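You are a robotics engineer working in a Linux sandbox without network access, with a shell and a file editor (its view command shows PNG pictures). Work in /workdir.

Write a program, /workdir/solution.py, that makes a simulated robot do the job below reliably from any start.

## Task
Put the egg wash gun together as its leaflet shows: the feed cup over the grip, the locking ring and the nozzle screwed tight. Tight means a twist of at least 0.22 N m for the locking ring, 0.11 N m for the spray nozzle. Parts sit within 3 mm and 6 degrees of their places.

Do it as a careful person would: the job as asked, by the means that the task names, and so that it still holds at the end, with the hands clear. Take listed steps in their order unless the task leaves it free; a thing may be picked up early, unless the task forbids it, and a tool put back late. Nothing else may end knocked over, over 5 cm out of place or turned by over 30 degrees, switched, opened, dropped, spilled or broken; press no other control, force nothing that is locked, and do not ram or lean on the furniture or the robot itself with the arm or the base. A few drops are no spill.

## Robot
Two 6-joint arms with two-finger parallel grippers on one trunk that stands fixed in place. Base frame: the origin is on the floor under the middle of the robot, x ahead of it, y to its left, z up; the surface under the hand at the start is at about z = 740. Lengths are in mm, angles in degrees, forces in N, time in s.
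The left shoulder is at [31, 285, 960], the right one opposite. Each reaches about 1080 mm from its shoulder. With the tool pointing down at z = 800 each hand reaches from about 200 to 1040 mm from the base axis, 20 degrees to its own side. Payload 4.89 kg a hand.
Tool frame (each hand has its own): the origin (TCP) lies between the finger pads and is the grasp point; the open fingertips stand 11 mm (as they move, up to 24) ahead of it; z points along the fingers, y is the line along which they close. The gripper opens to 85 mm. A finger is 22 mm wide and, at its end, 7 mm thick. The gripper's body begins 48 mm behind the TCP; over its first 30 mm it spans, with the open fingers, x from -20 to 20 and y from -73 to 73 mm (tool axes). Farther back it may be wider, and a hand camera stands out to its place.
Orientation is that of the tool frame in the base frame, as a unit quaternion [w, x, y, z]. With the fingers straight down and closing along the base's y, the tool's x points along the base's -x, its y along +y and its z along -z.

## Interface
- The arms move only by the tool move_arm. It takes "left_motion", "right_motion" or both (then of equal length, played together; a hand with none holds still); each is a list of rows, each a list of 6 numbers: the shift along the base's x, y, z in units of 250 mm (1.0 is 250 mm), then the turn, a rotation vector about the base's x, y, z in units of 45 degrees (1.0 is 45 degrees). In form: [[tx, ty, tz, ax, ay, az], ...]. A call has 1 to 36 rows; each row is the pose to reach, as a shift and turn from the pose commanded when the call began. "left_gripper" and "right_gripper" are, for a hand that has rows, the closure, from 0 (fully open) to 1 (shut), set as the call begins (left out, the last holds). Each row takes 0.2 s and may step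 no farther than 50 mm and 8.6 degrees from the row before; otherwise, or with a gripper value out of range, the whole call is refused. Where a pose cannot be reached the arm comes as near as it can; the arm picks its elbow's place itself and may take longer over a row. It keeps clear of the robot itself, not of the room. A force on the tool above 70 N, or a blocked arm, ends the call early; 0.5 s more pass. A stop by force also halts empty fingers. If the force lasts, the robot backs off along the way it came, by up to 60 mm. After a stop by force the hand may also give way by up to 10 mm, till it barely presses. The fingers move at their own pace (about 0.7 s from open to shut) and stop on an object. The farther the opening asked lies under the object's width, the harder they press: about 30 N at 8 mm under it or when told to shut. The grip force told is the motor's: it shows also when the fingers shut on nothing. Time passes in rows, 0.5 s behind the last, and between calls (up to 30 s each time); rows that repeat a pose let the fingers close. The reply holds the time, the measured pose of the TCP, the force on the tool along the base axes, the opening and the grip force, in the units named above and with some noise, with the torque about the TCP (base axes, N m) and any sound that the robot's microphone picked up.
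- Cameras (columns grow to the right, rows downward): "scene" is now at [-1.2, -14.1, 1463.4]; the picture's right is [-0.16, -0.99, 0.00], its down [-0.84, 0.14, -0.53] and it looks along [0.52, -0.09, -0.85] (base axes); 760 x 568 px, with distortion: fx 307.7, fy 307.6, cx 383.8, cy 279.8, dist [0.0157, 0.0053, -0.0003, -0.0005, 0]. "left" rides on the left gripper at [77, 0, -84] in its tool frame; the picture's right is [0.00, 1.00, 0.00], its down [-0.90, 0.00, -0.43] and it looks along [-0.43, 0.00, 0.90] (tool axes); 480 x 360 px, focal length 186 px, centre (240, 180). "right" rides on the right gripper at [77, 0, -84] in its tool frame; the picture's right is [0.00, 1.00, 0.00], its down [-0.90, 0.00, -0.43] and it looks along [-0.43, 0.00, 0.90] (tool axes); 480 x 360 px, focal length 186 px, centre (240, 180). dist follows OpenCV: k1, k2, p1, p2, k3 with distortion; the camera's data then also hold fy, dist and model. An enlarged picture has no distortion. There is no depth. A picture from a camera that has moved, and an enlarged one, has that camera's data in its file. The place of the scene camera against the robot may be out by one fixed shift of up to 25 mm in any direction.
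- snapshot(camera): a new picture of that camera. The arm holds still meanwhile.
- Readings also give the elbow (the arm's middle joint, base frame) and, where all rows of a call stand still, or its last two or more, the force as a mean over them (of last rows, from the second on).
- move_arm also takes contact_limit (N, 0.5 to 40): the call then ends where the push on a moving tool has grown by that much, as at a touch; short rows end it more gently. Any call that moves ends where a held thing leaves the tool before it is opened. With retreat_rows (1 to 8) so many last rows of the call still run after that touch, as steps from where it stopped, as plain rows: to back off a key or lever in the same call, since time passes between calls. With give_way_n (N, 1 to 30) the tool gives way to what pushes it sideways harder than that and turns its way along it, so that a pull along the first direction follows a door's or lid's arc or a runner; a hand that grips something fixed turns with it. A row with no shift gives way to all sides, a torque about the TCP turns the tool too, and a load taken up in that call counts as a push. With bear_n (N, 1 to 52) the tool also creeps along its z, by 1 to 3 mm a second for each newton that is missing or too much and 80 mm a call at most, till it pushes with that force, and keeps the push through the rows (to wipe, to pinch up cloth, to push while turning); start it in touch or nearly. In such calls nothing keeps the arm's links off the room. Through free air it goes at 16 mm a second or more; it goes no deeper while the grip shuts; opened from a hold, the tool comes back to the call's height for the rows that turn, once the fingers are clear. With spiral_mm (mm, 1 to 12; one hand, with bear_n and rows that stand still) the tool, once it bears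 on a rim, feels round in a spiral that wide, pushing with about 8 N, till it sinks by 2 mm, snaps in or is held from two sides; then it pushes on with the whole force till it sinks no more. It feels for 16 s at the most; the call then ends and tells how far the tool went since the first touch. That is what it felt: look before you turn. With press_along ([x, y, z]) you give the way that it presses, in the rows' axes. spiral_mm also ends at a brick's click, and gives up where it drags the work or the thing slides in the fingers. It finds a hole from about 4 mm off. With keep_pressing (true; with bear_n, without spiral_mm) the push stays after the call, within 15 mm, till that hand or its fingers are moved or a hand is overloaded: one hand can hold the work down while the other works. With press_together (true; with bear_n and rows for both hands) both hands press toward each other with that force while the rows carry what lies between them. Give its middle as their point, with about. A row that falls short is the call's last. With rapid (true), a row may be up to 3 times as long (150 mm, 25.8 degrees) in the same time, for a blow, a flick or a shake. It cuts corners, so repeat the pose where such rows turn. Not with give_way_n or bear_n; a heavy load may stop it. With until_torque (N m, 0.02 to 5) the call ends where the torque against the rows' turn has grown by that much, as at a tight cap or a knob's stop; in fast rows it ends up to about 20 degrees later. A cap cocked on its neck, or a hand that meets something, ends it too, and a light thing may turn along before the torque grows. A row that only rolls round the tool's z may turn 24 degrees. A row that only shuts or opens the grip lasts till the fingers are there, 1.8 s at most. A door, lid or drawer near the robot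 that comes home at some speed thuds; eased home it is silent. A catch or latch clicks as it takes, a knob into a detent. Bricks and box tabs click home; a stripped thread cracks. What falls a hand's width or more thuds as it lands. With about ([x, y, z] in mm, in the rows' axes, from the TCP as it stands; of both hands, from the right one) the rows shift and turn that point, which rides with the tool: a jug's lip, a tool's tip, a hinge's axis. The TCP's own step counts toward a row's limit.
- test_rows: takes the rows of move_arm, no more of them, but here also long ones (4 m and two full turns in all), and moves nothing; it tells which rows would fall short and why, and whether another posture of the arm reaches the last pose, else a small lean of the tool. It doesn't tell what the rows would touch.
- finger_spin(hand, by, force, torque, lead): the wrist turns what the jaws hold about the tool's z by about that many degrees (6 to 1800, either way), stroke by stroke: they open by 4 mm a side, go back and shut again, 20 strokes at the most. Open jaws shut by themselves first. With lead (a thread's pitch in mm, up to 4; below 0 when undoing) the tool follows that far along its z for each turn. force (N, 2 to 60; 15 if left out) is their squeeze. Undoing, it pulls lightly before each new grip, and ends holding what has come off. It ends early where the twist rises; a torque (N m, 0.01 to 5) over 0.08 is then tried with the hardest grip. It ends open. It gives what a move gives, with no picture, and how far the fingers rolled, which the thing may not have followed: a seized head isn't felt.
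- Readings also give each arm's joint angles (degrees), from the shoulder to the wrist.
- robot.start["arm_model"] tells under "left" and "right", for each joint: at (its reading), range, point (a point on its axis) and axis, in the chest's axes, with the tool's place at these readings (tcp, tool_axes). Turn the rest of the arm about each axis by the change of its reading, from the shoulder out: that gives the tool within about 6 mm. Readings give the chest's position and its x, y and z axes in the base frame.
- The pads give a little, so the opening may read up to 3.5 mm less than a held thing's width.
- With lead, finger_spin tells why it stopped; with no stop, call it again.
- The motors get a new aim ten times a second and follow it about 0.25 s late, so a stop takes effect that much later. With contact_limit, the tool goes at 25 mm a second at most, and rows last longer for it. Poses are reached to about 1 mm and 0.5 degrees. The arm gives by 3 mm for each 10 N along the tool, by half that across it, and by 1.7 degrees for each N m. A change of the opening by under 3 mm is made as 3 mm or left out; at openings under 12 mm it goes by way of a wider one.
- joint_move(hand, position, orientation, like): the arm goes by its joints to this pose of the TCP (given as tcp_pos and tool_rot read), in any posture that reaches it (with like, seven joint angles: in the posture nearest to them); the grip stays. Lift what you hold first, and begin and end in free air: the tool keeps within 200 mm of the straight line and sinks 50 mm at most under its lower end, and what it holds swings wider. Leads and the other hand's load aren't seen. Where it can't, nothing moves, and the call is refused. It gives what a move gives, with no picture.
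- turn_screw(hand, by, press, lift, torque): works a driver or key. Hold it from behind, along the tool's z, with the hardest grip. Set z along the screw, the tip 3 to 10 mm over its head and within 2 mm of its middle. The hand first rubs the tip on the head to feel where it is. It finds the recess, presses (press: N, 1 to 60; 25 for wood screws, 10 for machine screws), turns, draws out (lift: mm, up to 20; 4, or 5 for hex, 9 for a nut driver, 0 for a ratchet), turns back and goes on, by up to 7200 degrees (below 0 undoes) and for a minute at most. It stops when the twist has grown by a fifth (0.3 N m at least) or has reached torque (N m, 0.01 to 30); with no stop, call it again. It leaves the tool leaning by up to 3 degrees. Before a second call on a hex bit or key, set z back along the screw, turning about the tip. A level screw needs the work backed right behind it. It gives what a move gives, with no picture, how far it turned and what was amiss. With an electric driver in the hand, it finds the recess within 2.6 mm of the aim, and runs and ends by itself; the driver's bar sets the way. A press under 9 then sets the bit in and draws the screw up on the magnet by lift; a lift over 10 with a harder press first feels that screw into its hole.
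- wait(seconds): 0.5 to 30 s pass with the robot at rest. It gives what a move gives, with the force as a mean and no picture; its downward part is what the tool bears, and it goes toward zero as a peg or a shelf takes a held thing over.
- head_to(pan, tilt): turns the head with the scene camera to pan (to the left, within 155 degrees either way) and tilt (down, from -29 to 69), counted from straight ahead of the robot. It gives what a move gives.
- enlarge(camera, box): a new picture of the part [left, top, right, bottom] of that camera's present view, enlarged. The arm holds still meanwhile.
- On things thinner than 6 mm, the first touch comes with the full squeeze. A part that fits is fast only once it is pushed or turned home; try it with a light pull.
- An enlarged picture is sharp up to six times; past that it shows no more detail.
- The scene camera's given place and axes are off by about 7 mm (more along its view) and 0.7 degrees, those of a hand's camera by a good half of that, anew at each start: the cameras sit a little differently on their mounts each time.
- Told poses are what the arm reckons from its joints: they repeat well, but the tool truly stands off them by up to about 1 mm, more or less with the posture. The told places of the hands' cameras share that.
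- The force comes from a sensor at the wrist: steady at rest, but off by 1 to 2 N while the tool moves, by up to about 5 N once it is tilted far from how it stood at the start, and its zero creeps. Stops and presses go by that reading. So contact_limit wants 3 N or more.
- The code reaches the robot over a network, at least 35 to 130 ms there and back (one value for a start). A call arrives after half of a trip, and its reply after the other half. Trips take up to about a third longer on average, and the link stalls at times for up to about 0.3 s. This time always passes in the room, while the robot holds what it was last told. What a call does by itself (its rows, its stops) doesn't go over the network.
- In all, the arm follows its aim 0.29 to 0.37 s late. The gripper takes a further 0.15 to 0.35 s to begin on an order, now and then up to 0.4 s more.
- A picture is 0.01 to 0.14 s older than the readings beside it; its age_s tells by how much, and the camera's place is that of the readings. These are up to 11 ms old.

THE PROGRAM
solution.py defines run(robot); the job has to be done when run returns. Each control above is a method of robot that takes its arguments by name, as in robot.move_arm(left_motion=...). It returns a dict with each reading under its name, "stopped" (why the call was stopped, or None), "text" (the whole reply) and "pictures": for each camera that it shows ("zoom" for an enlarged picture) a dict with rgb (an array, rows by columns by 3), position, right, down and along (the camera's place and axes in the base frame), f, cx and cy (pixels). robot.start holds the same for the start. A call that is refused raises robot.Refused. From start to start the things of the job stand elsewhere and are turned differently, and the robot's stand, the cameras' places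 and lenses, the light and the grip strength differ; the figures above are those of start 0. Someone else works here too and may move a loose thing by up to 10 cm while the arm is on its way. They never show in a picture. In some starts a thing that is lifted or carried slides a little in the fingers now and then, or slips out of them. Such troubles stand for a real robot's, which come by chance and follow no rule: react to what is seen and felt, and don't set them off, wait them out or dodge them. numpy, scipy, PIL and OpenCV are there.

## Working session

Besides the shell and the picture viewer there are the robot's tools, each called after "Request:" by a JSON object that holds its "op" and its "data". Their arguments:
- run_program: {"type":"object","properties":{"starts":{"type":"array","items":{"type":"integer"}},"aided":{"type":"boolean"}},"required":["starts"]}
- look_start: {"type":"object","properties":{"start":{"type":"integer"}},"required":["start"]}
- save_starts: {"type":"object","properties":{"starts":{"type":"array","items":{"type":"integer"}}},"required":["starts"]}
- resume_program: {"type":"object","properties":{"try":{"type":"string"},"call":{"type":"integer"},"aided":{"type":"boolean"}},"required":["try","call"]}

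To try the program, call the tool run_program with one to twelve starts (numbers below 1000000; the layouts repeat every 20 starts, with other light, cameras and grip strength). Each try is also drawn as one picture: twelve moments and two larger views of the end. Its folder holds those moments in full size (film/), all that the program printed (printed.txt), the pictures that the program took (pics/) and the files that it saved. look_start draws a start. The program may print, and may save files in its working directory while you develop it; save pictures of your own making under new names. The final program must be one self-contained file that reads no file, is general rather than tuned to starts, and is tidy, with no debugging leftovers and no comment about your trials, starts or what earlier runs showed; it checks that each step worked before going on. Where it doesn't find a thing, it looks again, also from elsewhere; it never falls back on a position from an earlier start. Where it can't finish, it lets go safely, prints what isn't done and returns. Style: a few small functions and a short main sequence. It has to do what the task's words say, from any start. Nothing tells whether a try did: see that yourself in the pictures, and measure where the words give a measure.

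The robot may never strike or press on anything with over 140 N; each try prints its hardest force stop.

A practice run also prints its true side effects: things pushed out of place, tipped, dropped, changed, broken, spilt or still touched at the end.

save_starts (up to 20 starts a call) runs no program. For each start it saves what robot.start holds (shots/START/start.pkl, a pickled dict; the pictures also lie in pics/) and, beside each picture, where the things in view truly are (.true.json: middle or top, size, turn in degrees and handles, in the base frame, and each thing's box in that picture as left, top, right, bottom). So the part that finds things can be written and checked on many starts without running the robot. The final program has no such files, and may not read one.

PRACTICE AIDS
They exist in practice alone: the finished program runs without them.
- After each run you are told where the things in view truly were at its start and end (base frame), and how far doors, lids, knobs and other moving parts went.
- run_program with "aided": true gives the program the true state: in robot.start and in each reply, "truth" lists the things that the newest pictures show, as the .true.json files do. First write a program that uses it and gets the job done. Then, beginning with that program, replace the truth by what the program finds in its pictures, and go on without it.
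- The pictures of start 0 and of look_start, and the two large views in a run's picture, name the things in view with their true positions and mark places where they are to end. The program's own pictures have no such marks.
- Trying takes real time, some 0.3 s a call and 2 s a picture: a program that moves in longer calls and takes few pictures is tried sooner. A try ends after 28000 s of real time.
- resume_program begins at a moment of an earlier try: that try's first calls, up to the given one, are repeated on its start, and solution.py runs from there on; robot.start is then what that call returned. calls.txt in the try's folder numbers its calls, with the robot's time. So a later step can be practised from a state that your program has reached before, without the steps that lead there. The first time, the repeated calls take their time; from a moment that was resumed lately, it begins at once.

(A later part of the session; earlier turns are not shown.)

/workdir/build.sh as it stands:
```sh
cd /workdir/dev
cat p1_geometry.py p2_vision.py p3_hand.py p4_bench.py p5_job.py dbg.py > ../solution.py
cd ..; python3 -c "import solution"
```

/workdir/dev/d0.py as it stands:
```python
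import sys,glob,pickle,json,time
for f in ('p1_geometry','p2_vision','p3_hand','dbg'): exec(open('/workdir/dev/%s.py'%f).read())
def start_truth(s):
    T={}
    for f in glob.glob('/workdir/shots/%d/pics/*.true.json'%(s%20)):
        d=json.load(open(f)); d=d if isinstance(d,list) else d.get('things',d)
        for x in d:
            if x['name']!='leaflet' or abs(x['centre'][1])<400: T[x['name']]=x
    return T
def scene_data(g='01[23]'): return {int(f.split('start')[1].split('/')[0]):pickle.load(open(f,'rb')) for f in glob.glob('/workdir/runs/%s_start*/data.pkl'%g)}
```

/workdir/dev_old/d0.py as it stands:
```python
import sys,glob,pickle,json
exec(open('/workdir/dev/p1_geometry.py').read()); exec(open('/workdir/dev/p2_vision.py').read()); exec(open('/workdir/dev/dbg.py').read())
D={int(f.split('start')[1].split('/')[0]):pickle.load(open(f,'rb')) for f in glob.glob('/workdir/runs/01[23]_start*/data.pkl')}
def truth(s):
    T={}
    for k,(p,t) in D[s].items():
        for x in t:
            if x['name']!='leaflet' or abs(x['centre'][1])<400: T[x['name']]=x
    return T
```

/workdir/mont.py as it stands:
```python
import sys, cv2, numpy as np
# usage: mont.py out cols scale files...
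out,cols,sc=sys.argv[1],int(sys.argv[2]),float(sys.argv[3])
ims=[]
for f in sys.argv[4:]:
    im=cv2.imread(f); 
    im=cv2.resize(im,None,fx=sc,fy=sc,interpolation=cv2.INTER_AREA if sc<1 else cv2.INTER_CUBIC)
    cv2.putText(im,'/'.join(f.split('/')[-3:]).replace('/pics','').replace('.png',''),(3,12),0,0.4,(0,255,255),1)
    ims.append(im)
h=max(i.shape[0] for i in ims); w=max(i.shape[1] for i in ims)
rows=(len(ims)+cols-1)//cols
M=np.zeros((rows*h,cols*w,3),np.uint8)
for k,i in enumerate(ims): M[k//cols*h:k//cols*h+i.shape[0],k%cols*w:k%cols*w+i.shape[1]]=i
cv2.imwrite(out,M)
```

```bash
cd /workdir; cat dev/p5_job.py dev/dbg.py; cat lg.sh
```

```text
# ---------------------------------------------------------------- planning

Grasp = namedtuple("Grasp", "tool width")  # the tool's pose in the part's frame, and the width between the fingers
Move = namedtuple("Move", "merit hand grasp goal")


def grasps(part, pose):
    """The ways to hold a part that stands or lies at this pose so that it can be set upright."""
    if not lies(pose):
        x, z, width = part.hold
        yaws = {CUP: [0], BARREL: range(30, 360, 60)}.get(part, range(0, 360, 15))
        return [Grasp(tool_at((x, 0, z + fingertips(width)), yaw), width) for yaw in yaws]
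    z, width = part.waist
    room = apply(pose, (0, 0, z))[2] - TABLE - 2
    depths = {lean: min(8, (room - 11 * np.cos(np.radians(lean))) / np.sin(np.radians(lean))) for lean in (50, 60, 75, 90)}
    return [Grasp(at(z=z) @ pitched(180 - lean) @ at(z=depth - fingertips(width), yaw=yaw), width)
            for lean, depth in depths.items() if depth > min(5, depths[90] - 0.1) for yaw in (0, 180)]


def end_grasps(part, pose):
    """The ways to hold a lying nozzle by its two ends."""
    length = top_of(part.shape)
    return [Grasp(at(z=length / 2, yaw=lean) @ pitched(90) @ at(z=8 - fingertips(length), yaw=yaw), length)
            for lean in (0, 20, -20) for yaw in (90, -90) if part is NOZZLE and lies(pose)]


def merit(hand, tool, opening, cloud, close=None):
    """How good a pose is for the hand, or -inf; the points in close may come very near."""
    if not hand.reaches(tool) or not hand.reaches(at(z=100) @ tool):
        return -np.inf
    room = min(25, hand.gap(tool, opening, cloud), np.inf if close is None else 4 + 4 * hand.gap(tool, opening, close))
    ease = hand.side * tool[1, 3] / 100 - abs(hand.roll(tool)) / 30 - 2 * hand.mishaps
    return room + ease if room > 3 else -np.inf


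def best_move(bench, part, pose, ways, goals):
    """The hand, grasp and goal that leave most room, or None."""
    others, around = bench.cloud(part), bench.cloud(part, GUN)
    gun = apply(bench.places[GUN], bulk_of(bench.shape_of(GUN)))
    moves = []
    for hand in bench.hands:
        picks = [(merit(hand, pose @ way.tool, way.width + 20, others), way) for way in ways]
        for first, way in sorted(picks, key=lambda pick: -pick[0])[:6]:
            moves += [Move(first + merit(hand, goal @ way.tool, way.width + 14, around, gun), hand, way, goal)
                      for goal in goals if first > -np.inf]
    return max((move for move in moves if move.merit > -np.inf), key=lambda move: move.merit, default=None)


def move_to_gun(bench, part, pose):
    if part is BARREL and lies(pose):
        return None  # its flats can be told only when it stands
    goals = [bench.places[GUN] @ at(z=part.loose, yaw=yaw) for yaw in range(0, 360, part.period)]
    return best_move(bench, part, pose, grasps(part, pose), goals)


def move_aside(bench, part, pose):
    """A move to a free spot of the table, from where the part can be taken to the gun."""
    rest = (lying if lies(pose) and part is not BARREL else standing)(part)[0]
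    middle, spot = apply(rest, middle_of(part.shape)), bench.free_spot(part)
    goals = [at(*spot, TABLE, yaw) @ at(*-middle[:2]) @ rest for yaw in range(0, 360, 30)]
    ways = grasps(part, pose) + end_grasps(part, pose)
    return best_move(bench, part, pose, ways, [goal for goal in goals if move_to_gun(bench, part, goal)])


# ---------------------------------------------------------------- handling

def pick(bench, part, move):
    if not move:
        raise Failed(f"no hand can take the {part.name}")
    hand, (tool, width), pose = move.hand, move.grasp, bench.places[part]
    note("pick", part, move.merit, hand.name, "tilt %.0f roll %.0f" % (180 - tilt_of(pose @ tool), hand.roll(pose @ tool)), "camera z %.1f" % (pose @ tool)[2, 0], "put roll %.0f" % hand.roll(move.goal @ tool))  # dev
    bench.busy = hand
    hand.grip(width + 20)
    bench.go(hand, at(z=75) @ pose @ tool)
    view = hand.look(apply(pose, middle_of(part.shape)), size_of(part.shape) + 25)
    score, pose = fit(view, part.shape, pose, 6, 3 * (part.period > 15 or lies(pose)), bench.known(part) + view.hand)
    note("hover", part, score, pose, truth(part)); shot("hover", view, part.shape, pose); keep("hover", part, view, pose)  # dev
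    if score < (THERE if lies(pose) else SEEN):
        raise Failed(f"the {part.name} was no longer there")
    bench.handled.add(part)
    bench.places[part] = pose
    hand.move(at(z=75) @ pose @ tool)
    if hand.feel(pose @ tool):
        raise Failed(f"the fingers met something on their way to the {part.name}")
    hand.grip(width - (4 if part is SPRING else 9))
    note("gripped", hand.opening, LAST[0][hand.name + "_grip_force"], (hand.pose - pose @ tool)[:3, 3])  # dev
    hand.load, hand.held = part, inv(hand.pose) @ pose
    hand.held[1, 3] = inv(tool)[1, 3]
    try:
        if abs(hand.opening - width + 0.5) > 2.2:
            raise Failed(f"the fingers did not close on the {part.name}")
        hand.rise(12, step=4)
        if check_load(hand) > 4:
            raise Failed(f"the {part.name} did not come up with the fingers")
    except Failed:
        hand.feel(pose @ tool, 2)
        release(hand)
        raise
    del bench.places[part]
    hand.rise(50)


def check_load(hand):
    """Makes sure that the part is in the fingers, follows it if it has slid, and returns by how much."""
    part, shape = hand.load, hand.load.shape
    view = hand.look(apply(hand.pose @ hand.held, middle_of(shape)), size_of(shape) + 30)
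    hidden, expected = view.hand[:1], view.tool @ hand.held
    starts = expected, search(view, shape, [expected], grid(13, 1, view.tool[:3, (0, 2)].T), 1, hidden)
    poses = [refine(view, shape, start, (2, 1, 2, 0, 3, 0), hidden, view.tool) for start in starts]
    score, pose = best_of((match(view, shape, pose, hidden) - doubt, pose) for pose, doubt in zip(poses, (0, 0.1)))
    slide = apply(pose, middle_of(shape)) - apply(expected, middle_of(shape))
    across = norm(np.cross(slide, unit(pose[:3, 3] - view.eye)))  # the depth is the least sure
    note("load", part, score, hand.opening, slide, "x%.1f t%.1f" % (across, turn_of(inv(view.tool) @ pose @ inv(hand.held))[1]), "exp", expected, truth(part)); shot("load", view, shape, pose, hidden); keep("load", part, view, expected)  # dev
    if not hand.holds() or score < THERE:
        raise Failed(f"the {part.name} slipped out of the fingers")
    if across < 1.5 and norm(slide) < 4.5 and norm(turn_of(pose @ inv(expected))) < 2.5:
        return 0
    note("adopted")  # dev
    hand.held = inv(view.tool) @ pose
    return norm(slide)


def release(hand):
    hand.grip(hand.opening + 15)
    hand.load = None
    hand.rise(70)


def set_down(bench, hand, pose):
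    part, tool = hand.load, pose @ inv(hand.held)
    bench.go(hand, at(z=80) @ tool)
    hand.feel(at(z=-2) @ tool, 3)
    bench.places[part] = pose
    release(hand)


def measure_gun(bench, hand, cover=()):
    """Measures where the gun stands now; cover lists (shape, pose) that may hide some of it."""
    gun, shape = bench.places[GUN], bench.model_of(GUN)
    view = hand.look(apply(gun, (10, 0, top_of(shape) - 25)), 120)
    score, gun = fit(view, shape, gun, 8, 9, [*cover, *view.hand])
    note("gun", score, gun, truth(GUN)); shot("gun", view, shape, gun, [*cover, *view.hand]); keep("gun", GUN, view, gun)  # dev
    if score < SEEN - 0.05:
        raise Failed("the gun was no longer there")
    bench.places[GUN] = gun
    return view


def insert(bench, hand, yaw):
    """Lowers the hand's load onto the gun at this yaw, and tells whether it has come to rest in its place."""
    part, top = hand.load, top_of(bench.shape_of(GUN))

    def tool(height):
        return bench.places[GUN] @ at(z=height, yaw=yaw) @ inv(hand.held)

    def excess():
        return (hand.pose @ hand.held)[2, 3] - TABLE - part.loose

    above = tool(top + 35)
    bench.go(hand, hand.rolled(above[:3, 3], roll=hand.roll(above)) @ at(-25, 40))
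    measure_gun(bench, hand)
    bench.go(hand, tool(top + 35))
    check_load(hand)
    hand.move(tool(top + 35), tool(top + 14))
    hand.move(tool(top + 6))
    for _ in range(3):
        stopped = hand.feel(at(z=-6 - excess()) @ hand.pose)
        note("down", str(stopped)[:60], excess(), truth(part))  # dev
        if not stopped or excess() < 2:
            break
        hand.play([hand.pose], bear_n=8, spiral_mm=3, press_along=[0, 0, -1])
        note("spiral", excess(), LAST[0][hand.name + "_ft_force"], hand.pose @ hand.held, truth(part))  # dev
        if excess() < 2:
            break
    check_load(hand)
    return bool(stopped) and excess() < 2.5


def put_on(bench, move):
    hand, yaw = move.hand, yaw_of(inv(bench.places[GUN]) @ move.goal)
    for offset in (0, 3, -3):
        if insert(bench, hand, yaw + offset):
            return release(hand)
        hand.rise(50, step=5)
    raise Failed(f"the {hand.load.name} did not go onto the gun")


def sits(bench, part, height):
    """Whether the part is on the gun at this height. If it sits too high, its place is noted."""
    hand = bench.busy
    for roll in (0, 90, -90):
        over = hand.rolled(apply(bench.places[GUN], (0, 0, height + top_of(part.shape) + 70)), roll=roll)
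        bench.go(hand, over @ at(-25))
        view = measure_gun(bench, hand, [(part.shape, bench.places[GUN] @ at(z=height))])
        gun = bench.places[GUN]
        hidden = view.hand + ([(BODY, gun)] if part in (PISTON, SPRING, BARREL) else [])
        pose = search(view, part.shape, [gun @ at(z=height + 8)], grid(16, 0.5, [(0, 0, 1)]), 0.8, hidden)
        pose = refine(view, part.shape, pose, (0.3, 0.3, 2, 0, 0, 2 * (part.period > 15)), hidden)
        seen, excess = match(view, part.shape, pose, hidden) > SEEN, pose[2, 3] - TABLE - height
        note("sits", part, match(view, part.shape, pose, hidden), excess, pose, truth(part)); shot("sits", view, part.shape, pose, hidden); keep("sits", part, view, pose)  # dev
        if seen and abs(excess) < (6 if part is SPRING else 2.5):
            bench.places.pop(part, None)
            return True
        if seen and excess > 0:
            bench.places[part] = pose
    return False


def screw(bench, part):
    hand, (_, z, width) = bench.busy, part.hold
    point = apply(bench.places[GUN], (0, 0, part.loose + z + fingertips(width)))
    hand.grip(width + 14)
    bench.go(hand, at(z=60) @ hand.rolled(point))
    if hand.feel(hand.rolled(point)):
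        raise Failed(f"the fingers met something on their way to the {part.name}")
    for _ in range(3):
        stopped = hand.read(bench.robot.finger_spin(
            hand=hand.name, by=1200, force=25, torque=1.6 * part.twist, lead=part.pitch))["stopped"]
        note("spin", hand.pose, hand.opening, hand.roll(hand.pose))  # dev
        if stopped:
            break
    hand.rise(70)
    if "torque asked for" not in str(stopped) or not sits(bench, part, part.seat):
        raise Failed(f"the {part.name} did not come tight")


def recover(bench):
    """After a step that went wrong: lifts the hand, looks for the gun again, and puts down what is still held."""
    hand = bench.busy
    hand.mishaps += 1
    hand.load = hand.load if hand.holds() else None
    hand.rise(60, step=8)
    bench.find(GUN)
    if hand.load:
        rest = (lying if lies(hand.held) else standing)(hand.load)[0]
        set_down(bench, hand, at(*bench.free_spot(hand.load), TABLE) @ rest)


def mount(bench, part, again):
    """Takes the part from the table and puts it on the gun."""
    height = part.loose if part.twist else part.seat
    if again and part not in bench.places and sits(bench, part, height):
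        return
    if again or part not in bench.places:
        bench.find(part)
    move = move_to_gun(bench, part, bench.places[part])
    if not move:
        move = move_aside(bench, part, bench.places[part])
        pick(bench, part, move)
        set_down(bench, move.hand, move.goal)
        bench.find(part)
        move = move_to_gun(bench, part, bench.places[part])
    pick(bench, part, move)
    put_on(bench, move)
    if not sits(bench, part, height):
        raise Failed(f"the {part.name} does not sit on the gun")


def run(robot):
    robot = Spy(robot)  # dev
    bench = Bench(robot)
    try:
        bench.survey()
        for part in PARTS:
            attempt(lambda again: mount(bench, part, again), 6, lambda: recover(bench))
            if part.twist:
                attempt(lambda again: screw(bench, part), 3, lambda: recover(bench))
            bench.built[part] = part.seat
    except Failed as error:
        print("Not done:", error)
    for hand in bench.hands:
        bench.park(hand)
    for t in (GUN,) + PARTS: note("end", t, truth(t))  # dev


# ---------------------------------------------------------------- DEV ONLY
import pickle, time, os
np.set_printoptions(precision=2, suppress=True, linewidth=200)
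def draw(v,shape,T,others=(),sc=1,im=None,col=(255,255,0)):
    if im is None: im=cv2.resize(np.ascontiguousarray(v.rgb[...,::-1]),None,fx=sc,fy=sc,interpolation=cv2.INTER_CUBIC)
    p,_=outline(shape,T,v.eye,max(.6,4/v.scale(T[:3,3])),others)
    for u in (v.pixels(apply(T,p))+.5)*sc-.5:
        if abs(u).max()<1e4: cv2.circle(im,(int(u[0]*8),int(u[1]*8)),5,col,-1,cv2.LINE_AA,3)
    return im
def fmt(T): return '%s %s'%(T[:3,3],turn_of(T))
TRUTH={}; CALLS=[0]; LOG=[None]; LAST=[None]
def note(*a):
    def f(x):
        if isinstance(x,np.ndarray) and x.shape==(4,4): return fmt(x)
        if isinstance(x,(float,np.floating)): return '%.2f'%x
        if isinstance(x,Thing): return x.name
        return str(x)
    s='#%d '%CALLS[0]+' '.join(map(f,a))
    if LOG[0]: LOG[0].write(s+'\n'); LOG[0].flush()
    else: print(s)
def shot(tag,v,shape,T,others=()):
    if LOG[0]:
        cv2.imwrite('o%03d_%s.jpg'%(CALLS[0],tag.replace(' ','_')),draw(v,shape,T,others))
NAMES=dict(zip([p.name for p in PARTS]+['gun'],['gun piston','piston spring','pump barrel','locking ring','feed cup','swirl valve','spray nozzle','spray gun body']))
def true_pose(T,name):
    t=T[NAMES.get(name,name)]; x,y,z=t['centre']
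    if name=='gun': return at(x,y,TABLE,t['yaw'])@at(-60)
    if name=='leaflet': return at(x,y,TABLE,t['yaw']+90)@at(-96)@pitched(30)
    if 'cup' in name: return at(x,y,t['foot_top_z'][0],t['yaw'])@at(-44.7)
    if t['tilt']==90: return at(x,y,z,t['yaw'])@pitched(90)@at(z=-18)
    return at(x,y,t['foot_top_z'][0],t['yaw'])
def truth(thing):
    n=NAMES.get(thing.name,thing.name)
    return 'T:%s t%s'%(fmt(true_pose(TRUTH,thing.name)),TRUTH[n]['tilt']) if n in TRUTH else ''
class Spy:
    def __init__(s,robot):
        s.r=robot; s.start=robot.start; s.Refused=robot.Refused; s.see(robot.start); LOG[0]=open('log.txt','w')
    def see(s,r):
        for t in r.get('truth') or []:
            if t['name']!='leaflet' or abs(t['centre'][1])<400: TRUTH[t['name']]=t
        return r
    def __getattr__(s,n):
        def f(**k):
            r=s.see(getattr(s.r,n)(**k)); CALLS[0]+=1; LAST[0]=r
            extra=[l for l in r['text'].split('\n') if not l.startswith(('left','right','time','chest','head'))]
            if n not in('enlarge','snapshot') and (extra or r['stopped']): note('   ',n,r['stopped'],extra)
            return r
        return f
def keep(tag,thing,v,pose):
    if LOG[0]:
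        d=dict(v.__dict__,image=None,hand=[(tuple(map(tuple,s)),p) for s,p in v.hand])
        pickle.dump((tag,thing.name,d,pose,dict(TRUTH)),open('k%03d_%s.pkl'%(CALLS[0],tag),'wb'))
def tilt_of(pose): return np.degrees(np.arccos(np.clip(pose[2, 2], -1, 1)))
# usage: lg.sh rundir [first call] [width]
awk -v f=${2:-0} '{n=substr($1,2)+0; if(n>=f) print}' runs/$1/log.txt | grep -v " cal \|force on the tool changed\| end " | sed -E 's/ +/ /g; s/\[ /[/g; s/ \]/]/g; s/\[-?0\. -?0\. /[/g; s/\. / /g; s/\.\]/]/g; s/ \["stopped.*//; s/([1-9][0-9]*\.[0-9])[0-9]/\1/g' | sed -E 's/ 740\]/]/g' | cut -c1-${3:-170}
```

```bash
cd /workdir; sh build.sh
```

```text
(no output)
```

Request:
{"op": "run_program", "data": {"starts": [60,61,69], "aided": true}}

```text
start 60: the program ran to its end; ended at 851 s after 297 calls; force stops 0; side effects: none; picture: runs/031_start60/film.png
truly, at the start (base frame, mm): spray gun body middle [525.0, -2.0, 786.0], turned -35.0 degrees; gun piston middle [364.0, 196.0, 766.0], turned -56.0 degrees; piston spring middle [545.0, -281.0, 750.0], turned -166.0 degrees; pump barrel middle [380.0, -41.0, 776.0], turned -70.0 degrees; feed cup middle [302.0, -53.0, 765.0], turned 84.0 degrees; swirl valve middle [408.0, 223.0, 748.0], turned 9.0 degrees; locking ring middle [484.0, -165.0, 751.0], turned -179.0 degrees; spray nozzle middle [392.0, 114.0, 754.0], turned -101.0 degrees; cube tin middle [615.0, -610.0, 767.0], turned -90.0 degrees; cube tin middle [715.0, -610.0, 767.0], turned -90.0 degrees; leaflet middle [801.0, -113.0, 873.0], turned -82.0 degrees; cube tin middle [615.0, -702.0, 767.0], turned -90.0 degrees
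truly, at the end (base frame, mm): spray gun body middle [523.0, -3.0, 786.0], turned -38.0 degrees; gun piston middle [476.0, 34.0, 832.0], turned -92.0 degrees; piston spring middle [476.0, 34.0, 821.0], turned -131.0 degrees; pump barrel middle [476.0, 33.0, 853.0], turned -38.0 degrees; feed cup middle [511.0, 6.0, 863.0], turned -38.0 degrees; swirl valve middle [476.0, 34.0, 893.0], turned 6.0 degrees; locking ring middle [476.0, 33.0, 830.0], turned -171.0 degrees; spray nozzle middle [476.0, 33.0, 896.0], turned 117.0 degrees; cube tin middle [615.0, -610.0, 767.0], turned -90.0 degrees; cube tin middle [615.0, -702.0, 767.0], turned -90.0 degrees

start 61: the program ran to its end; ended at 834 s after 329 calls; force stops 0; side effects: none; picture: runs/031_start61/film.png
truly, at the start (base frame, mm): spray gun body middle [521.0, -51.0, 786.0], turned 10.0 degrees; gun piston middle [354.0, 16.0, 766.0], turned -113.0 degrees; piston spring middle [613.0, 77.0, 750.0], turned 24.0 degrees; pump barrel middle [564.0, 165.0, 776.0], turned 26.0 degrees; feed cup middle [429.0, -250.0, 765.0], turned 10.0 degrees; swirl valve middle [378.0, 216.0, 748.0], turned -27.0 degrees; locking ring middle [413.0, 108.0, 751.0], turned -115.0 degrees; spray nozzle middle [533.0, 104.0, 754.0], turned 22.0 degrees; cube tin middle [615.0, -510.0, 767.0], turned -90.0 degrees; cube tin middle [715.0, -510.0, 767.0], turned -90.0 degrees; leaflet middle [788.0, -9.0, 873.0], turned -86.0 degrees; cube tin middle [615.0, -602.0, 767.0], turned -90.0 degrees; cube tin middle [715.0, -602.0, 767.0], turned -90.0 degrees
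truly, at the end (base frame, mm): spray gun body middle [522.0, -51.0, 786.0], turned 10.0 degrees; gun piston middle [463.0, -63.0, 832.0], turned -103.0 degrees; piston spring middle [463.0, -62.0, 821.0], turned 43.0 degrees; pump barrel middle [463.0, -62.0, 853.0], turned 11.0 degrees; feed cup middle [507.0, -54.0, 863.0], turned 11.0 degrees; swirl valve middle [463.0, -62.0, 893.0], turned -43.0 degrees; locking ring middle [463.0, -62.0, 830.0], turned -131.0 degrees; spray nozzle middle [533.0, 104.0, 754.0], turned 22.0 degrees; frozen plain dough roll middle [595.0, -725.0, 764.0], turned -90.0 degrees; cube tin middle [615.0, -602.0, 767.0], turned -90.0 degrees
Not done: the arm fell short

start 69: the program ran to its end; ended at 886 s after 321 calls; force stops 0; side effects: none; picture: runs/031_start69/film.png
truly, at the start (base frame, mm): spray gun body middle [549.0, 19.0, 786.0], turned -97.0 degrees; gun piston middle [361.0, 158.0, 766.0], turned 119.0 degrees; piston spring middle [461.0, 64.0, 750.0], turned -14.0 degrees; pump barrel middle [369.0, 104.0, 776.0], turned 99.0 degrees; feed cup middle [390.0, -250.0, 765.0], turned 13.0 degrees; swirl valve middle [446.0, 6.0, 748.0], turned 42.0 degrees; locking ring middle [412.0, -115.0, 751.0], turned 75.0 degrees; spray nozzle middle [544.0, 171.0, 754.0], turned -142.0 degrees; leaflet middle [795.0, -49.0, 873.0], turned -103.0 degrees; cube tin middle [615.0, -610.0, 767.0], turned -90.0 degrees
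truly, at the end (base frame, mm): spray gun body middle [546.0, 20.0, 786.0], turned -100.0 degrees; gun piston middle [557.0, 79.0, 832.0], turned 164.0 degrees; piston spring middle [557.0, 79.0, 821.0], turned -25.0 degrees; pump barrel middle [557.0, 79.0, 853.0], turned 140.0 degrees; feed cup middle [550.0, 35.0, 863.0], turned -100.0 degrees; swirl valve middle [557.0, 79.0, 893.0], turned 32.0 degrees; locking ring middle [557.0, 79.0, 830.0], turned 83.0 degrees; spray nozzle middle [557.0, 79.0, 896.0], turned 39.0 degrees; cube tin middle [615.0, -610.0, 767.0], turned -90.0 degrees; cube tin middle [615.0, -702.0, 767.0], turned -90.0 degrees
```

```bash
cd /workdir; grep -n "FAILED\| off \|adopted\|spiral" runs/031_start6*/log.txt | cut -c1-260; sh lg.sh 031_start61 255 200
```

```text
runs/031_start60/log.txt:71:#173 spiral -0.59 [-0.1, 0.1, 0.5] [476.18  32.26 815.91] [-0.69 -0.1  24.41] T:[475.  32. 816.] [  0.   0. -35.] t1
runs/031_start60/log.txt:98:#226 adopted
runs/031_start61/log.txt:51:#132    off right [ 886.5 -155.  1029.6] [ 78.33 161.68   0.72] [ 889.25 -123.89 1030.  ] [128.74 125.8    0.  ] roll -102.23 12
runs/031_start61/log.txt:130:#290 FAILED no hand can take the spray nozzle
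runs/031_start61/log.txt:140:#324    off right [ 524.5   62.5 1099.9] [  31.7  -139.47    8.6 ] [ 539.01  107.97 1099.8 ] [  27.68 -137.7    10.07] roll -8.97 22
runs/031_start61/log.txt:141:#324 FAILED the arm fell short
runs/031_start61/log.txt:142:#325    off right [ 525.2   61.3 1102.3] [  31.55 -139.5     8.45] [ 524.5   62.5 1159.9] [  31.7  -139.47    8.6 ] roll -4.95 11
runs/031_start61/log.txt:143:#325 FAILED the arm fell short
runs/031_start61/log.txt:144:#326    off right [ 523.7   60.9 1105.3] [  31.56 -139.51    8.3 ] [ 525.2   61.3 1162.3] [  31.55 -139.5     8.45] roll -4.91 11
runs/031_start61/log.txt:145:#326 FAILED the arm fell short
runs/031_start61/log.txt:146:#327    off right [ 522.8   59.6 1108.9] [  31.55 -139.66    8.3 ] [ 523.7   60.9 1165.3] [  31.56 -139.51    8.3 ] roll -4.87 11
runs/031_start61/log.txt:147:#327 FAILED the arm fell short
runs/031_start61/log.txt:148:#328    off right [ 522.5   59.2 1111.5] [  31.6  -139.87    8.17] [ 522.8   59.6 1168.9] [  31.55 -139.66    8.3 ] roll -4.89 11
runs/031_start61/log.txt:149:#328 FAILED the arm fell short
runs/031_start69/log.txt:49:#129 adopted
#256 gun 0.52 [463.4 -62.1] [10.5] T:[462.9 -61.4] [10] t0
#258 load feed cup 0.56 48.8 [-0.94 0.12 -0.83] x1.0 t0.3 exp [463.7 -62.0 924.1] [-0.26 0.13 10.4] T:[461.9 -61.7 924] [10] t0
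#261 down stopped in row 14 (right hand): the force on the tool change 0.95 T:[462.9 -61.7 840] [10] t0
#262 load feed cup 0.57 48.8 [-0.95 0.1 -0.77] x1.0 t0.7 exp [464.1 -62.5 840.0] [0.22 0.17 10.4] T:[462.9 -61.7 840] [10] t0
#266 gun 0.52 [463.3 -62.0] [10.5] T:[462.9 -61.4] [10] t0
#266 sits feed cup 0.57 0.73 [463.3 -62.2 840.2] [10.0] T:[463.1 -62.5 835] [11] t3
#266 pick swirl valve 51.3 left tilt 0 roll -3 camera z -0.0 put roll 3
#272 hover swirl valve 0.84 [377.9 216.4] [0] T:[378 216] [-27] t0
#275 gripped 12.7 34.0 [-0.18 0.05 0.08]
#277 load swirl valve 0.71 12.7 [0.22 -0.09 -0.71] x0.2 t-0.3 exp [378.1 216.4 752.3] [0.09 0.02 0.03] T:[378 216 752] [-27] t1
#280 gun 0.56 [462.9 -61.6] [11.0] T:[462.9 -61.4] [10] t0
#282 load swirl valve 0.71 12.3 [-0.04 0.1 -0.69] x0.5 t-0.7 exp [463.3 -60.9 925.0] [-0.01 -0.04 -18.7] T:[463 -61 924] [-43] t0
#286 load swirl valve 0.64 12.3 [-0.12 0.14 -0.58] x0.5 t-0.6 exp [463.0 -62.1 885.0] [-0.07 0.42 -19.2] T:[463 -62 884] [-43] t0
#290 gun 0.59 [462.8 -61.7] [11.7] T:[462.9 -61.4] [10] t0
#290 sits swirl valve 0.73 0.09 [462.7 -61.8 884.3] [11.7] T:[463 -62 884] [-43] t0
#290 FAILED no hand can take the spray nozzle
#296 confirm gun 0.59 [463.3 -62.3] [10.6] T:[462.9 -61.4] [10] t0
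#299 confirm spray nozzle 0.75 [545.8 -32.8 753.8] [-98.1 44.8 98.1] T:[516.3 97.2 754] [-17.2 88.7 17.2] t90
#302 confirm spray nozzle 0.24 [558.1 -43.7 753.8] [-102.2 40.1 102.2] T:[516.3 97.2 754] [-17.2 88.7 17.2] t90
#306 confirm spray nozzle 0.21 [508.2 5.2 753.8] [35.9 84.6 -35.9] T:[516.3 97.2 754] [-17.2 88.7 17.2] t90
#308 candidate spray nozzle 0.59
#313 confirm spray nozzle 0.53 [515.9 98.2 753.8] [-17.7 88.7 17.7] T:[516.3 97.2 754] [-17.2 88.7 17.2] t90
#316 confirm spray nozzle 0.61 [515.8 98.2 753.8] [-17.8 88.7 17.8] T:[516.3 97.2 754] [-17.2 88.7 17.2] t90
#320 confirm spray nozzle 0.37 [537.3 106.4 753.8] [115.3 22.2 -115.3] T:[516.3 97.2 754] [-17.2 88.7 17.2] t90
#320 pick spray nozzle 49.2 right tilt 40 roll -9 camera z 0.6 put roll -2
#324 off right [524.5 62.5 1099.9] [31.7 -139.4 8.6] [539.0 107.9 1099.8] [27.6 -137.7 10.0] roll -8.9 22
#324 FAILED the arm fell short
#325 off right [525.2 61.3 1102.3] [31.5 -139.5 8.4] [524.5 62.5 1159.9] [31.7 -139.4 8.6] roll -4.9 11
#325 FAILED the arm fell short
#326 off right [523.7 60.9 1105.3] [31.5 -139.5 8.3] [525.2 61.3 1162.3] [31.5 -139.5 8.4] roll -4.9 11
#326 FAILED the arm fell short
#327 off right [522.8 59.6 1108.9] [31.5 -139.6 8.3] [523.7 60.9 1165.3] [31.5 -139.5 8.3] roll -4.8 11
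#327 FAILED the arm fell short
#328 off right [522.5 59.2 1111.5] [31.6 -139.8 8.1] [522.8 59.6 1168.9] [31.5 -139.6 8.3] roll -4.8 11
#328 FAILED the arm fell short
```

```bash
cd /workdir; sh lg.sh 031_start61 0 200 | sed -n 1,50p; tail -12 runs/031_start61/calls.txt | cut -c1-400; tail -12 runs/031_start61/log.txt | cut -c1-500
```

```text
#4 leaflet 0.52
#4 scene leaflet [707.9 -30.7] [-0.76 29.9 2.8] T:[692.2 -15.7] [-1.0 29.9 3.9] t0 gun [(0.66, '[471.1 -77.1] [12]')]
#7 confirm leaflet 0.72 [694.3 -14.6] [-1 29.9 3.7] T:[692.2 -15.7] [-1.0 29.9 3.9] t0
#9 candidate gun 0.59
#11 confirm gun 0.61 [469.1 -61.5] [9.7] T:[461.9 -61.4] [10] t0
#32 mount [0.66 -3.9 1.5 -0.34 0.14 0.12 462.5 -61.5] 0.15
#52 mount [2.0 -4.1 -2.0 0.25 -0.05 0.15 463.0 -62.3] 0.27
#86 candidate locking ring 0.79
#90 confirm locking ring 0.80 [413.5 108.8] [0] T:[413 108] [-115] t0
#90 candidate spring 0.73
#92 confirm spring 0.78 [613.7 77.4] [0] T:[613 77] [24] t0
#92 candidate pump barrel 0.72
#94 confirm pump barrel 0.68 [563.7 165.7] [26.4] T:[564 165] [26] t0
#94 candidate piston 0.67
#96 confirm piston 0.81 [354.3 16.3] [0] T:[354 16] [-113] t0
#96 candidate feed cup 0.65
#100 confirm feed cup 0.63 [385.6 -257.6] [11.0] T:[384.9 -257.7] [10] t0
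#100 candidate swirl valve 0.59
#103 confirm swirl valve 0.84 [378.0 216.2] [0] T:[378 216] [-27] t0
#103 candidate spray nozzle 0.50
#105 confirm spray nozzle 0.30 [543.0 79.6 753.8] [-85.8 56.8 85.8] T:[516.3 97.2 754] [-17.2 88.7 17.2] t90
#108 confirm spray nozzle 0.27 [531.9 85.3 753.8] [-85.7 56.9 85.7] T:[516.3 97.2 754] [-17.2 88.7 17.2] t90
#111 confirm spray nozzle 0.31 [517.7 120.0 753.8] [53.2 78.1 -53.2] T:[516.3 97.2 754] [-17.2 88.7 17.2] t90
#111 candidate spray nozzle 0.46
#113 confirm spray nozzle 0.34 [536.2 82.7 753.8] [-84.1 58.2 84.1] T:[516.3 97.2 754] [-17.2 88.7 17.2] t90
#116 confirm spray nozzle 0.30 [534.1 90.8 753.8] [-86.2 56.4 86.2] T:[516.3 97.2 754] [-17.2 88.7 17.2] t90
#119 confirm spray nozzle 0.31 [518.3 120.3 753.8] [47.6 80.5 -47.6] T:[516.3 97.2 754] [-17.2 88.7 17.2] t90
#119 candidate spray nozzle 0.45
#121 confirm spray nozzle 0.24 [530.5 106.1] [0] T:[516.3 97.2 754] [-17.2 88.7 17.2] t90
#121 candidate spray nozzle 0.38
#126 confirm spray nozzle 0.20 [578.7 -91.1 753.8] [-12.5 89.3 12.5] T:[516.3 97.2 754] [-17.2 88.7 17.2] t90
#126 candidate spray nozzle 0.36
#128 confirm spray nozzle 0.30 [887.2 -211.7 753.8] [-68.3 69.9 68.3] T:[516.3 97.2 754] [-17.2 88.7 17.2] t90
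#130 confirm spray nozzle 0.27 [883.4 -212.6 753.8] [-72.1 67.4 72.1] T:[516.3 97.2 754] [-17.2 88.7 17.2] t90
#132 off right [886.5 -155 1029.6] [78.3 161.6 0.72] [889.2 -123.8 1030] [128.7 125.8 0] roll -102.2 12
#132 candidate spray nozzle 0.33
#134 confirm spray nozzle 0.16 [594.8 -85.7] [0] T:[516.3 97.2 754] [-17.2 88.7 17.2] t90
#134 candidate spray nozzle 0.31
#136 confirm spray nozzle 0.32 [516.9 -10.6 753.8] [60.9 74.2 -60.9] T:[516.3 97.2 754] [-17.2 88.7 17.2] t90
#138 confirm spray nozzle 0.21 [506.8 -13.2 753.8] [60.4 74.5 -60.4] T:[516.3 97.2 754] [-17.2 88.7 17.2] t90
#141 confirm spray nozzle 0.49 [524.6 -49.3 753.8] [-68.6 69.7 68.6] T:[516.3 97.2 754] [-17.2 88.7 17.2] t90
#141 pick piston 49.5 right tilt 0 roll -26 camera z -0.0 put roll -2
#144 hover piston 0.67 [355.0 15.7] [0] T:[354 16] [-113] t0
#147 gripped 8.1 42.9 [-0.12 0.02 0.21]
#149 load piston 0.61 8.1 [-1.2 -0.15 0.55] x0.8 t-0.1 exp [355.6 15.6 751.7] [0.01 0.04 -0.01] T:[354 16 752] [-113] t0
#152 gun 0.57 [463.1 -62.3] [10.3] T:[461.9 -61.4] [10] t0
#154 load piston 0.61 8.1 [-1.2 -0.48 0.72] x0.8 t-0.2 exp [463.7 -62.1 866.9] [0.14 0.34 10.4] T:[462 -62 867] [-103] t1
#158 load piston 0.40 8.1 [-0.24 -0.1 -0.45] x0.5 t0.0 exp [464.3 -62.1 805.9] [0.1 -0.19 10.4] T:[462 -63 806] [-103] t0
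#162 gun 0.53 [463.0 -62.1] [10.2] T:[461.9 -61.4] [10] t0
#162 sits piston 0.69 -0.09 [463.1 -62.5 806.1] [10.2] T:[462 -62 806] [-103] t0
318 805.3 s move_arm
319 808.4 s move_arm
320 808.6 s enlarge
321 811.7 s move_arm
322 816.8 s move_arm
323 820.5 s move_arm
324 825.1 s move_arm
325 826.0 s move_arm
326 826.9 s move_arm
327 827.8 s move_arm
328 828.7 s move_arm
329 833.8 s move_arm
#327    off right [ 522.8   59.6 1108.9] [  31.55 -139.66    8.3 ] [ 523.7   60.9 1165.3] [  31.56 -139.51    8.3 ] roll -4.87 11
#327 FAILED the arm fell short
#328    off right [ 522.5   59.2 1111.5] [  31.6  -139.87    8.17] [ 522.8   59.6 1168.9] [  31.55 -139.66    8.3 ] roll -4.89 11
#328 FAILED the arm fell short
#329 end gun T:[462.91 -61.42 740.  ] [ 0.  0. 10.] t0
#329 end piston T:[463. -63. 806.] [  -0.   -0. -103.] t0
#329 end spring T:[463. -62. 811.] [ 0.  0. 43.] t0
#329 end pump barrel T:[463. -62. 817.] [ 0.  0. 11.] t0
#329 end locking ring T:[463. -62. 820.] [  -0.   -0. -131.] t0
#329 end feed cup T:[463.12 -62.53 835.  ] [ 0.  0. 11.] t3
#329 end swirl valve T:[463. -62. 884.] [  0.   0. -43.] t0
#329 end spray nozzle T:[516.31  97.26 754.  ] [-17.26  88.79  17.26] t90
```

View /workdir/runs/031_start61/film.png

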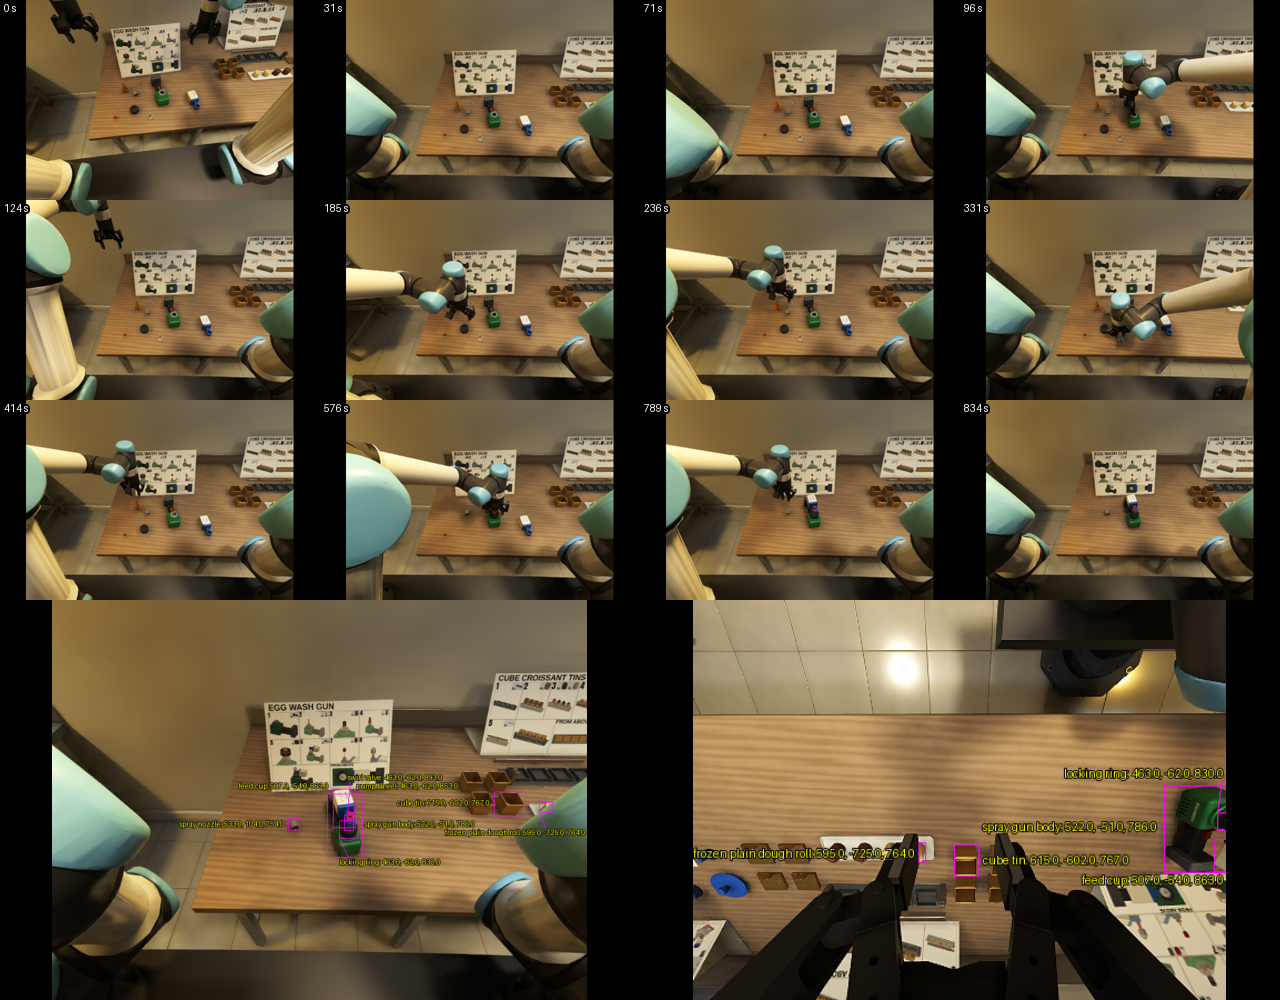

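```bash
cd /workdir; ls runs/031_start61 | head -100 | tr '\n' ' '; cd dev; python3 mont.py /workdir/m.png 4 0.7 ../runs/031_start61/o105* ../runs/031_start61/o108* ../runs/031_start61/o113* ../runs/031_start61/o141* ../runs/031_start61/o299* ../runs/031_start61/o313* ../runs/031_start61/o316* ../runs/031_start61/o320*; cat r0.py
```

```text
calls.txt film film.png k007_confirm.pkl k011_confirm.pkl k090_confirm.pkl k092_confirm.pkl k094_confirm.pkl k096_confirm.pkl k100_confirm.pkl k103_confirm.pkl k105_confirm.pkl k108_confirm.pkl k111_confirm.pkl k113_confirm.pkl k116_confirm.pkl k119_confirm.pkl k121_confirm.pkl k126_confirm.pkl k128_confirm.pkl k130_confirm.pkl k134_confirm.pkl k136_confirm.pkl k138_confirm.pkl k141_confirm.pkl k144_hover.pkl k149_load.pkl k152_gun.pkl k154_load.pkl k158_load.pkl k162_gun.pkl k162_sits.pkl k169_hover.pkl k174_load.pkl k177_gun.pkl k179_load.pkl k183_load.pkl k187_gun.pkl k187_sits.pkl k191_hover.pkl k196_load.pkl k199_gun.pkl k201_load.pkl k205_load.pkl k209_gun.pkl k209_sits.pkl k213_hover.pkl k218_load.pkl k221_gun.pkl k223_load.pkl k227_load.pkl k232_gun.pkl k232_sits.pkl k242_gun.pkl k242_sits.pkl k248_hover.pkl k253_load.pkl k256_gun.pkl k258_load.pkl k262_load.pkl k266_gun.pkl k266_sits.pkl k272_hover.pkl k277_load.pkl k280_gun.pkl k282_load.pkl k286_load.pkl k290_gun.pkl k290_sits.pkl k296_confirm.pkl k299_confirm.pkl k302_confirm.pkl k306_confirm.pkl k313_confirm.pkl k316_confirm.pkl k320_confirm.pkl log.txt o007_confirm_leaflet.jpg o011_confirm_gun.jpg o090_confirm_locking_ring.jpg o092_confirm_spring.jpg o094_confirm_pump_barrel.jpg o096_confirm_piston.jpg o100_confirm_feed_cup.jpg o103_confirm_swirl_valve.jpg o105_confirm_spray_nozzle.jpg o108_confirm_spray_nozzle.jpg o111_confirm_spray_nozzle.jpg o113_confirm_spray_nozzle.jpg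 o116_confirm_spray_nozzle.jpg o119_confirm_spray_nozzle.jpg o121_confirm_spray_nozzle.jpg o126_confirm_spray_nozzle.jpg o128_confirm_spray_nozzle.jpg o130_confirm_spray_nozzle.jpg o134_confirm_spray_nozzle.jpg o136_confirm_spray_nozzle.jpg o138_confirm_spray_nozzle.jpg o141_confirm_spray_nozzle.jpg o144_hover.jpg exec(open('/workdir/dev/d0.py').read())
def mk(d):
    v=View.__new__(View); v.__dict__.update(d); v.image=cv2.GaussianBlur(np.sqrt(v.rgb.astype(np.float32) / 255 + 0.02), (0, 0), 0.8); return v
def tile(ims,cols):
    h=max(i.shape[0] for i in ims); w=max(i.shape[1] for i in ims); M=np.zeros((-(-len(ims)//cols)*h,cols*w,3),np.uint8)
    for k,i in enumerate(ims): M[k//cols*h:k//cols*h+i.shape[0],k%cols*w:k%cols*w+i.shape[1]]=i
    return M
THINGS={t.name:t for t in PARTS+(GUN,LEAFLET)}
def kept(g):
    for f in sorted(glob.glob('/workdir/runs/'+g)):
        tag,name,d,pose,T=pickle.load(open(f,'rb')); v=mk(d); v.hand=[(tuple(Solid(*s) for s in sh),p) for sh,p in v.hand]
        yield f.split('runs/')[1],THINGS[name],v,pose,T
python3.13: can't open file '/workdir/dev/mont.py': [Errno 2] No such file or directory
```

View /workdir/m.png

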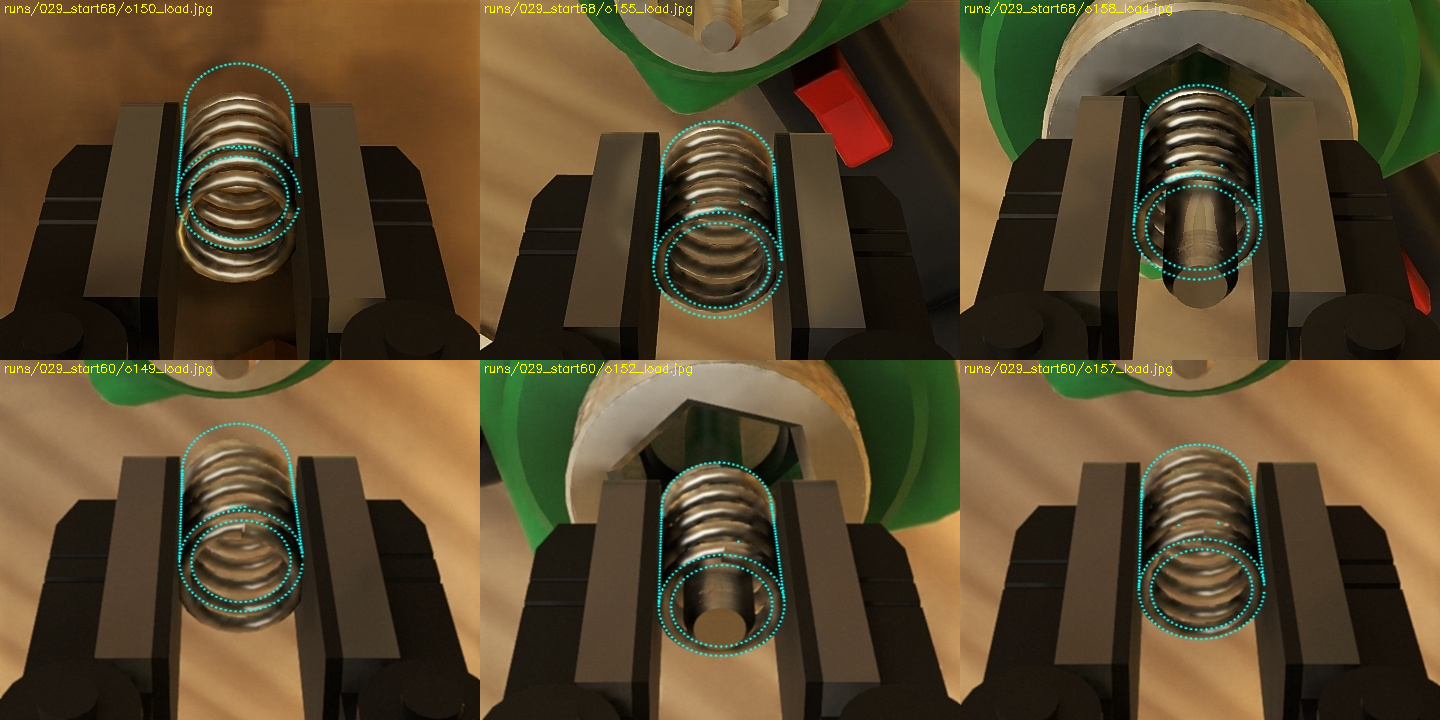

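```bash
cd /workdir; R=runs/031_start61; python3 mont.py m.png 4 0.75 $R/o105* $R/o108* $R/o113* $R/o141* $R/o299* $R/o313* $R/o316* $R/o320*; ls $R/pics | head -5; ls $R/pics | wc -l
```

```text
000_left.json
000_left.png
000_right.json
000_right.png
000_scene.json
212
```

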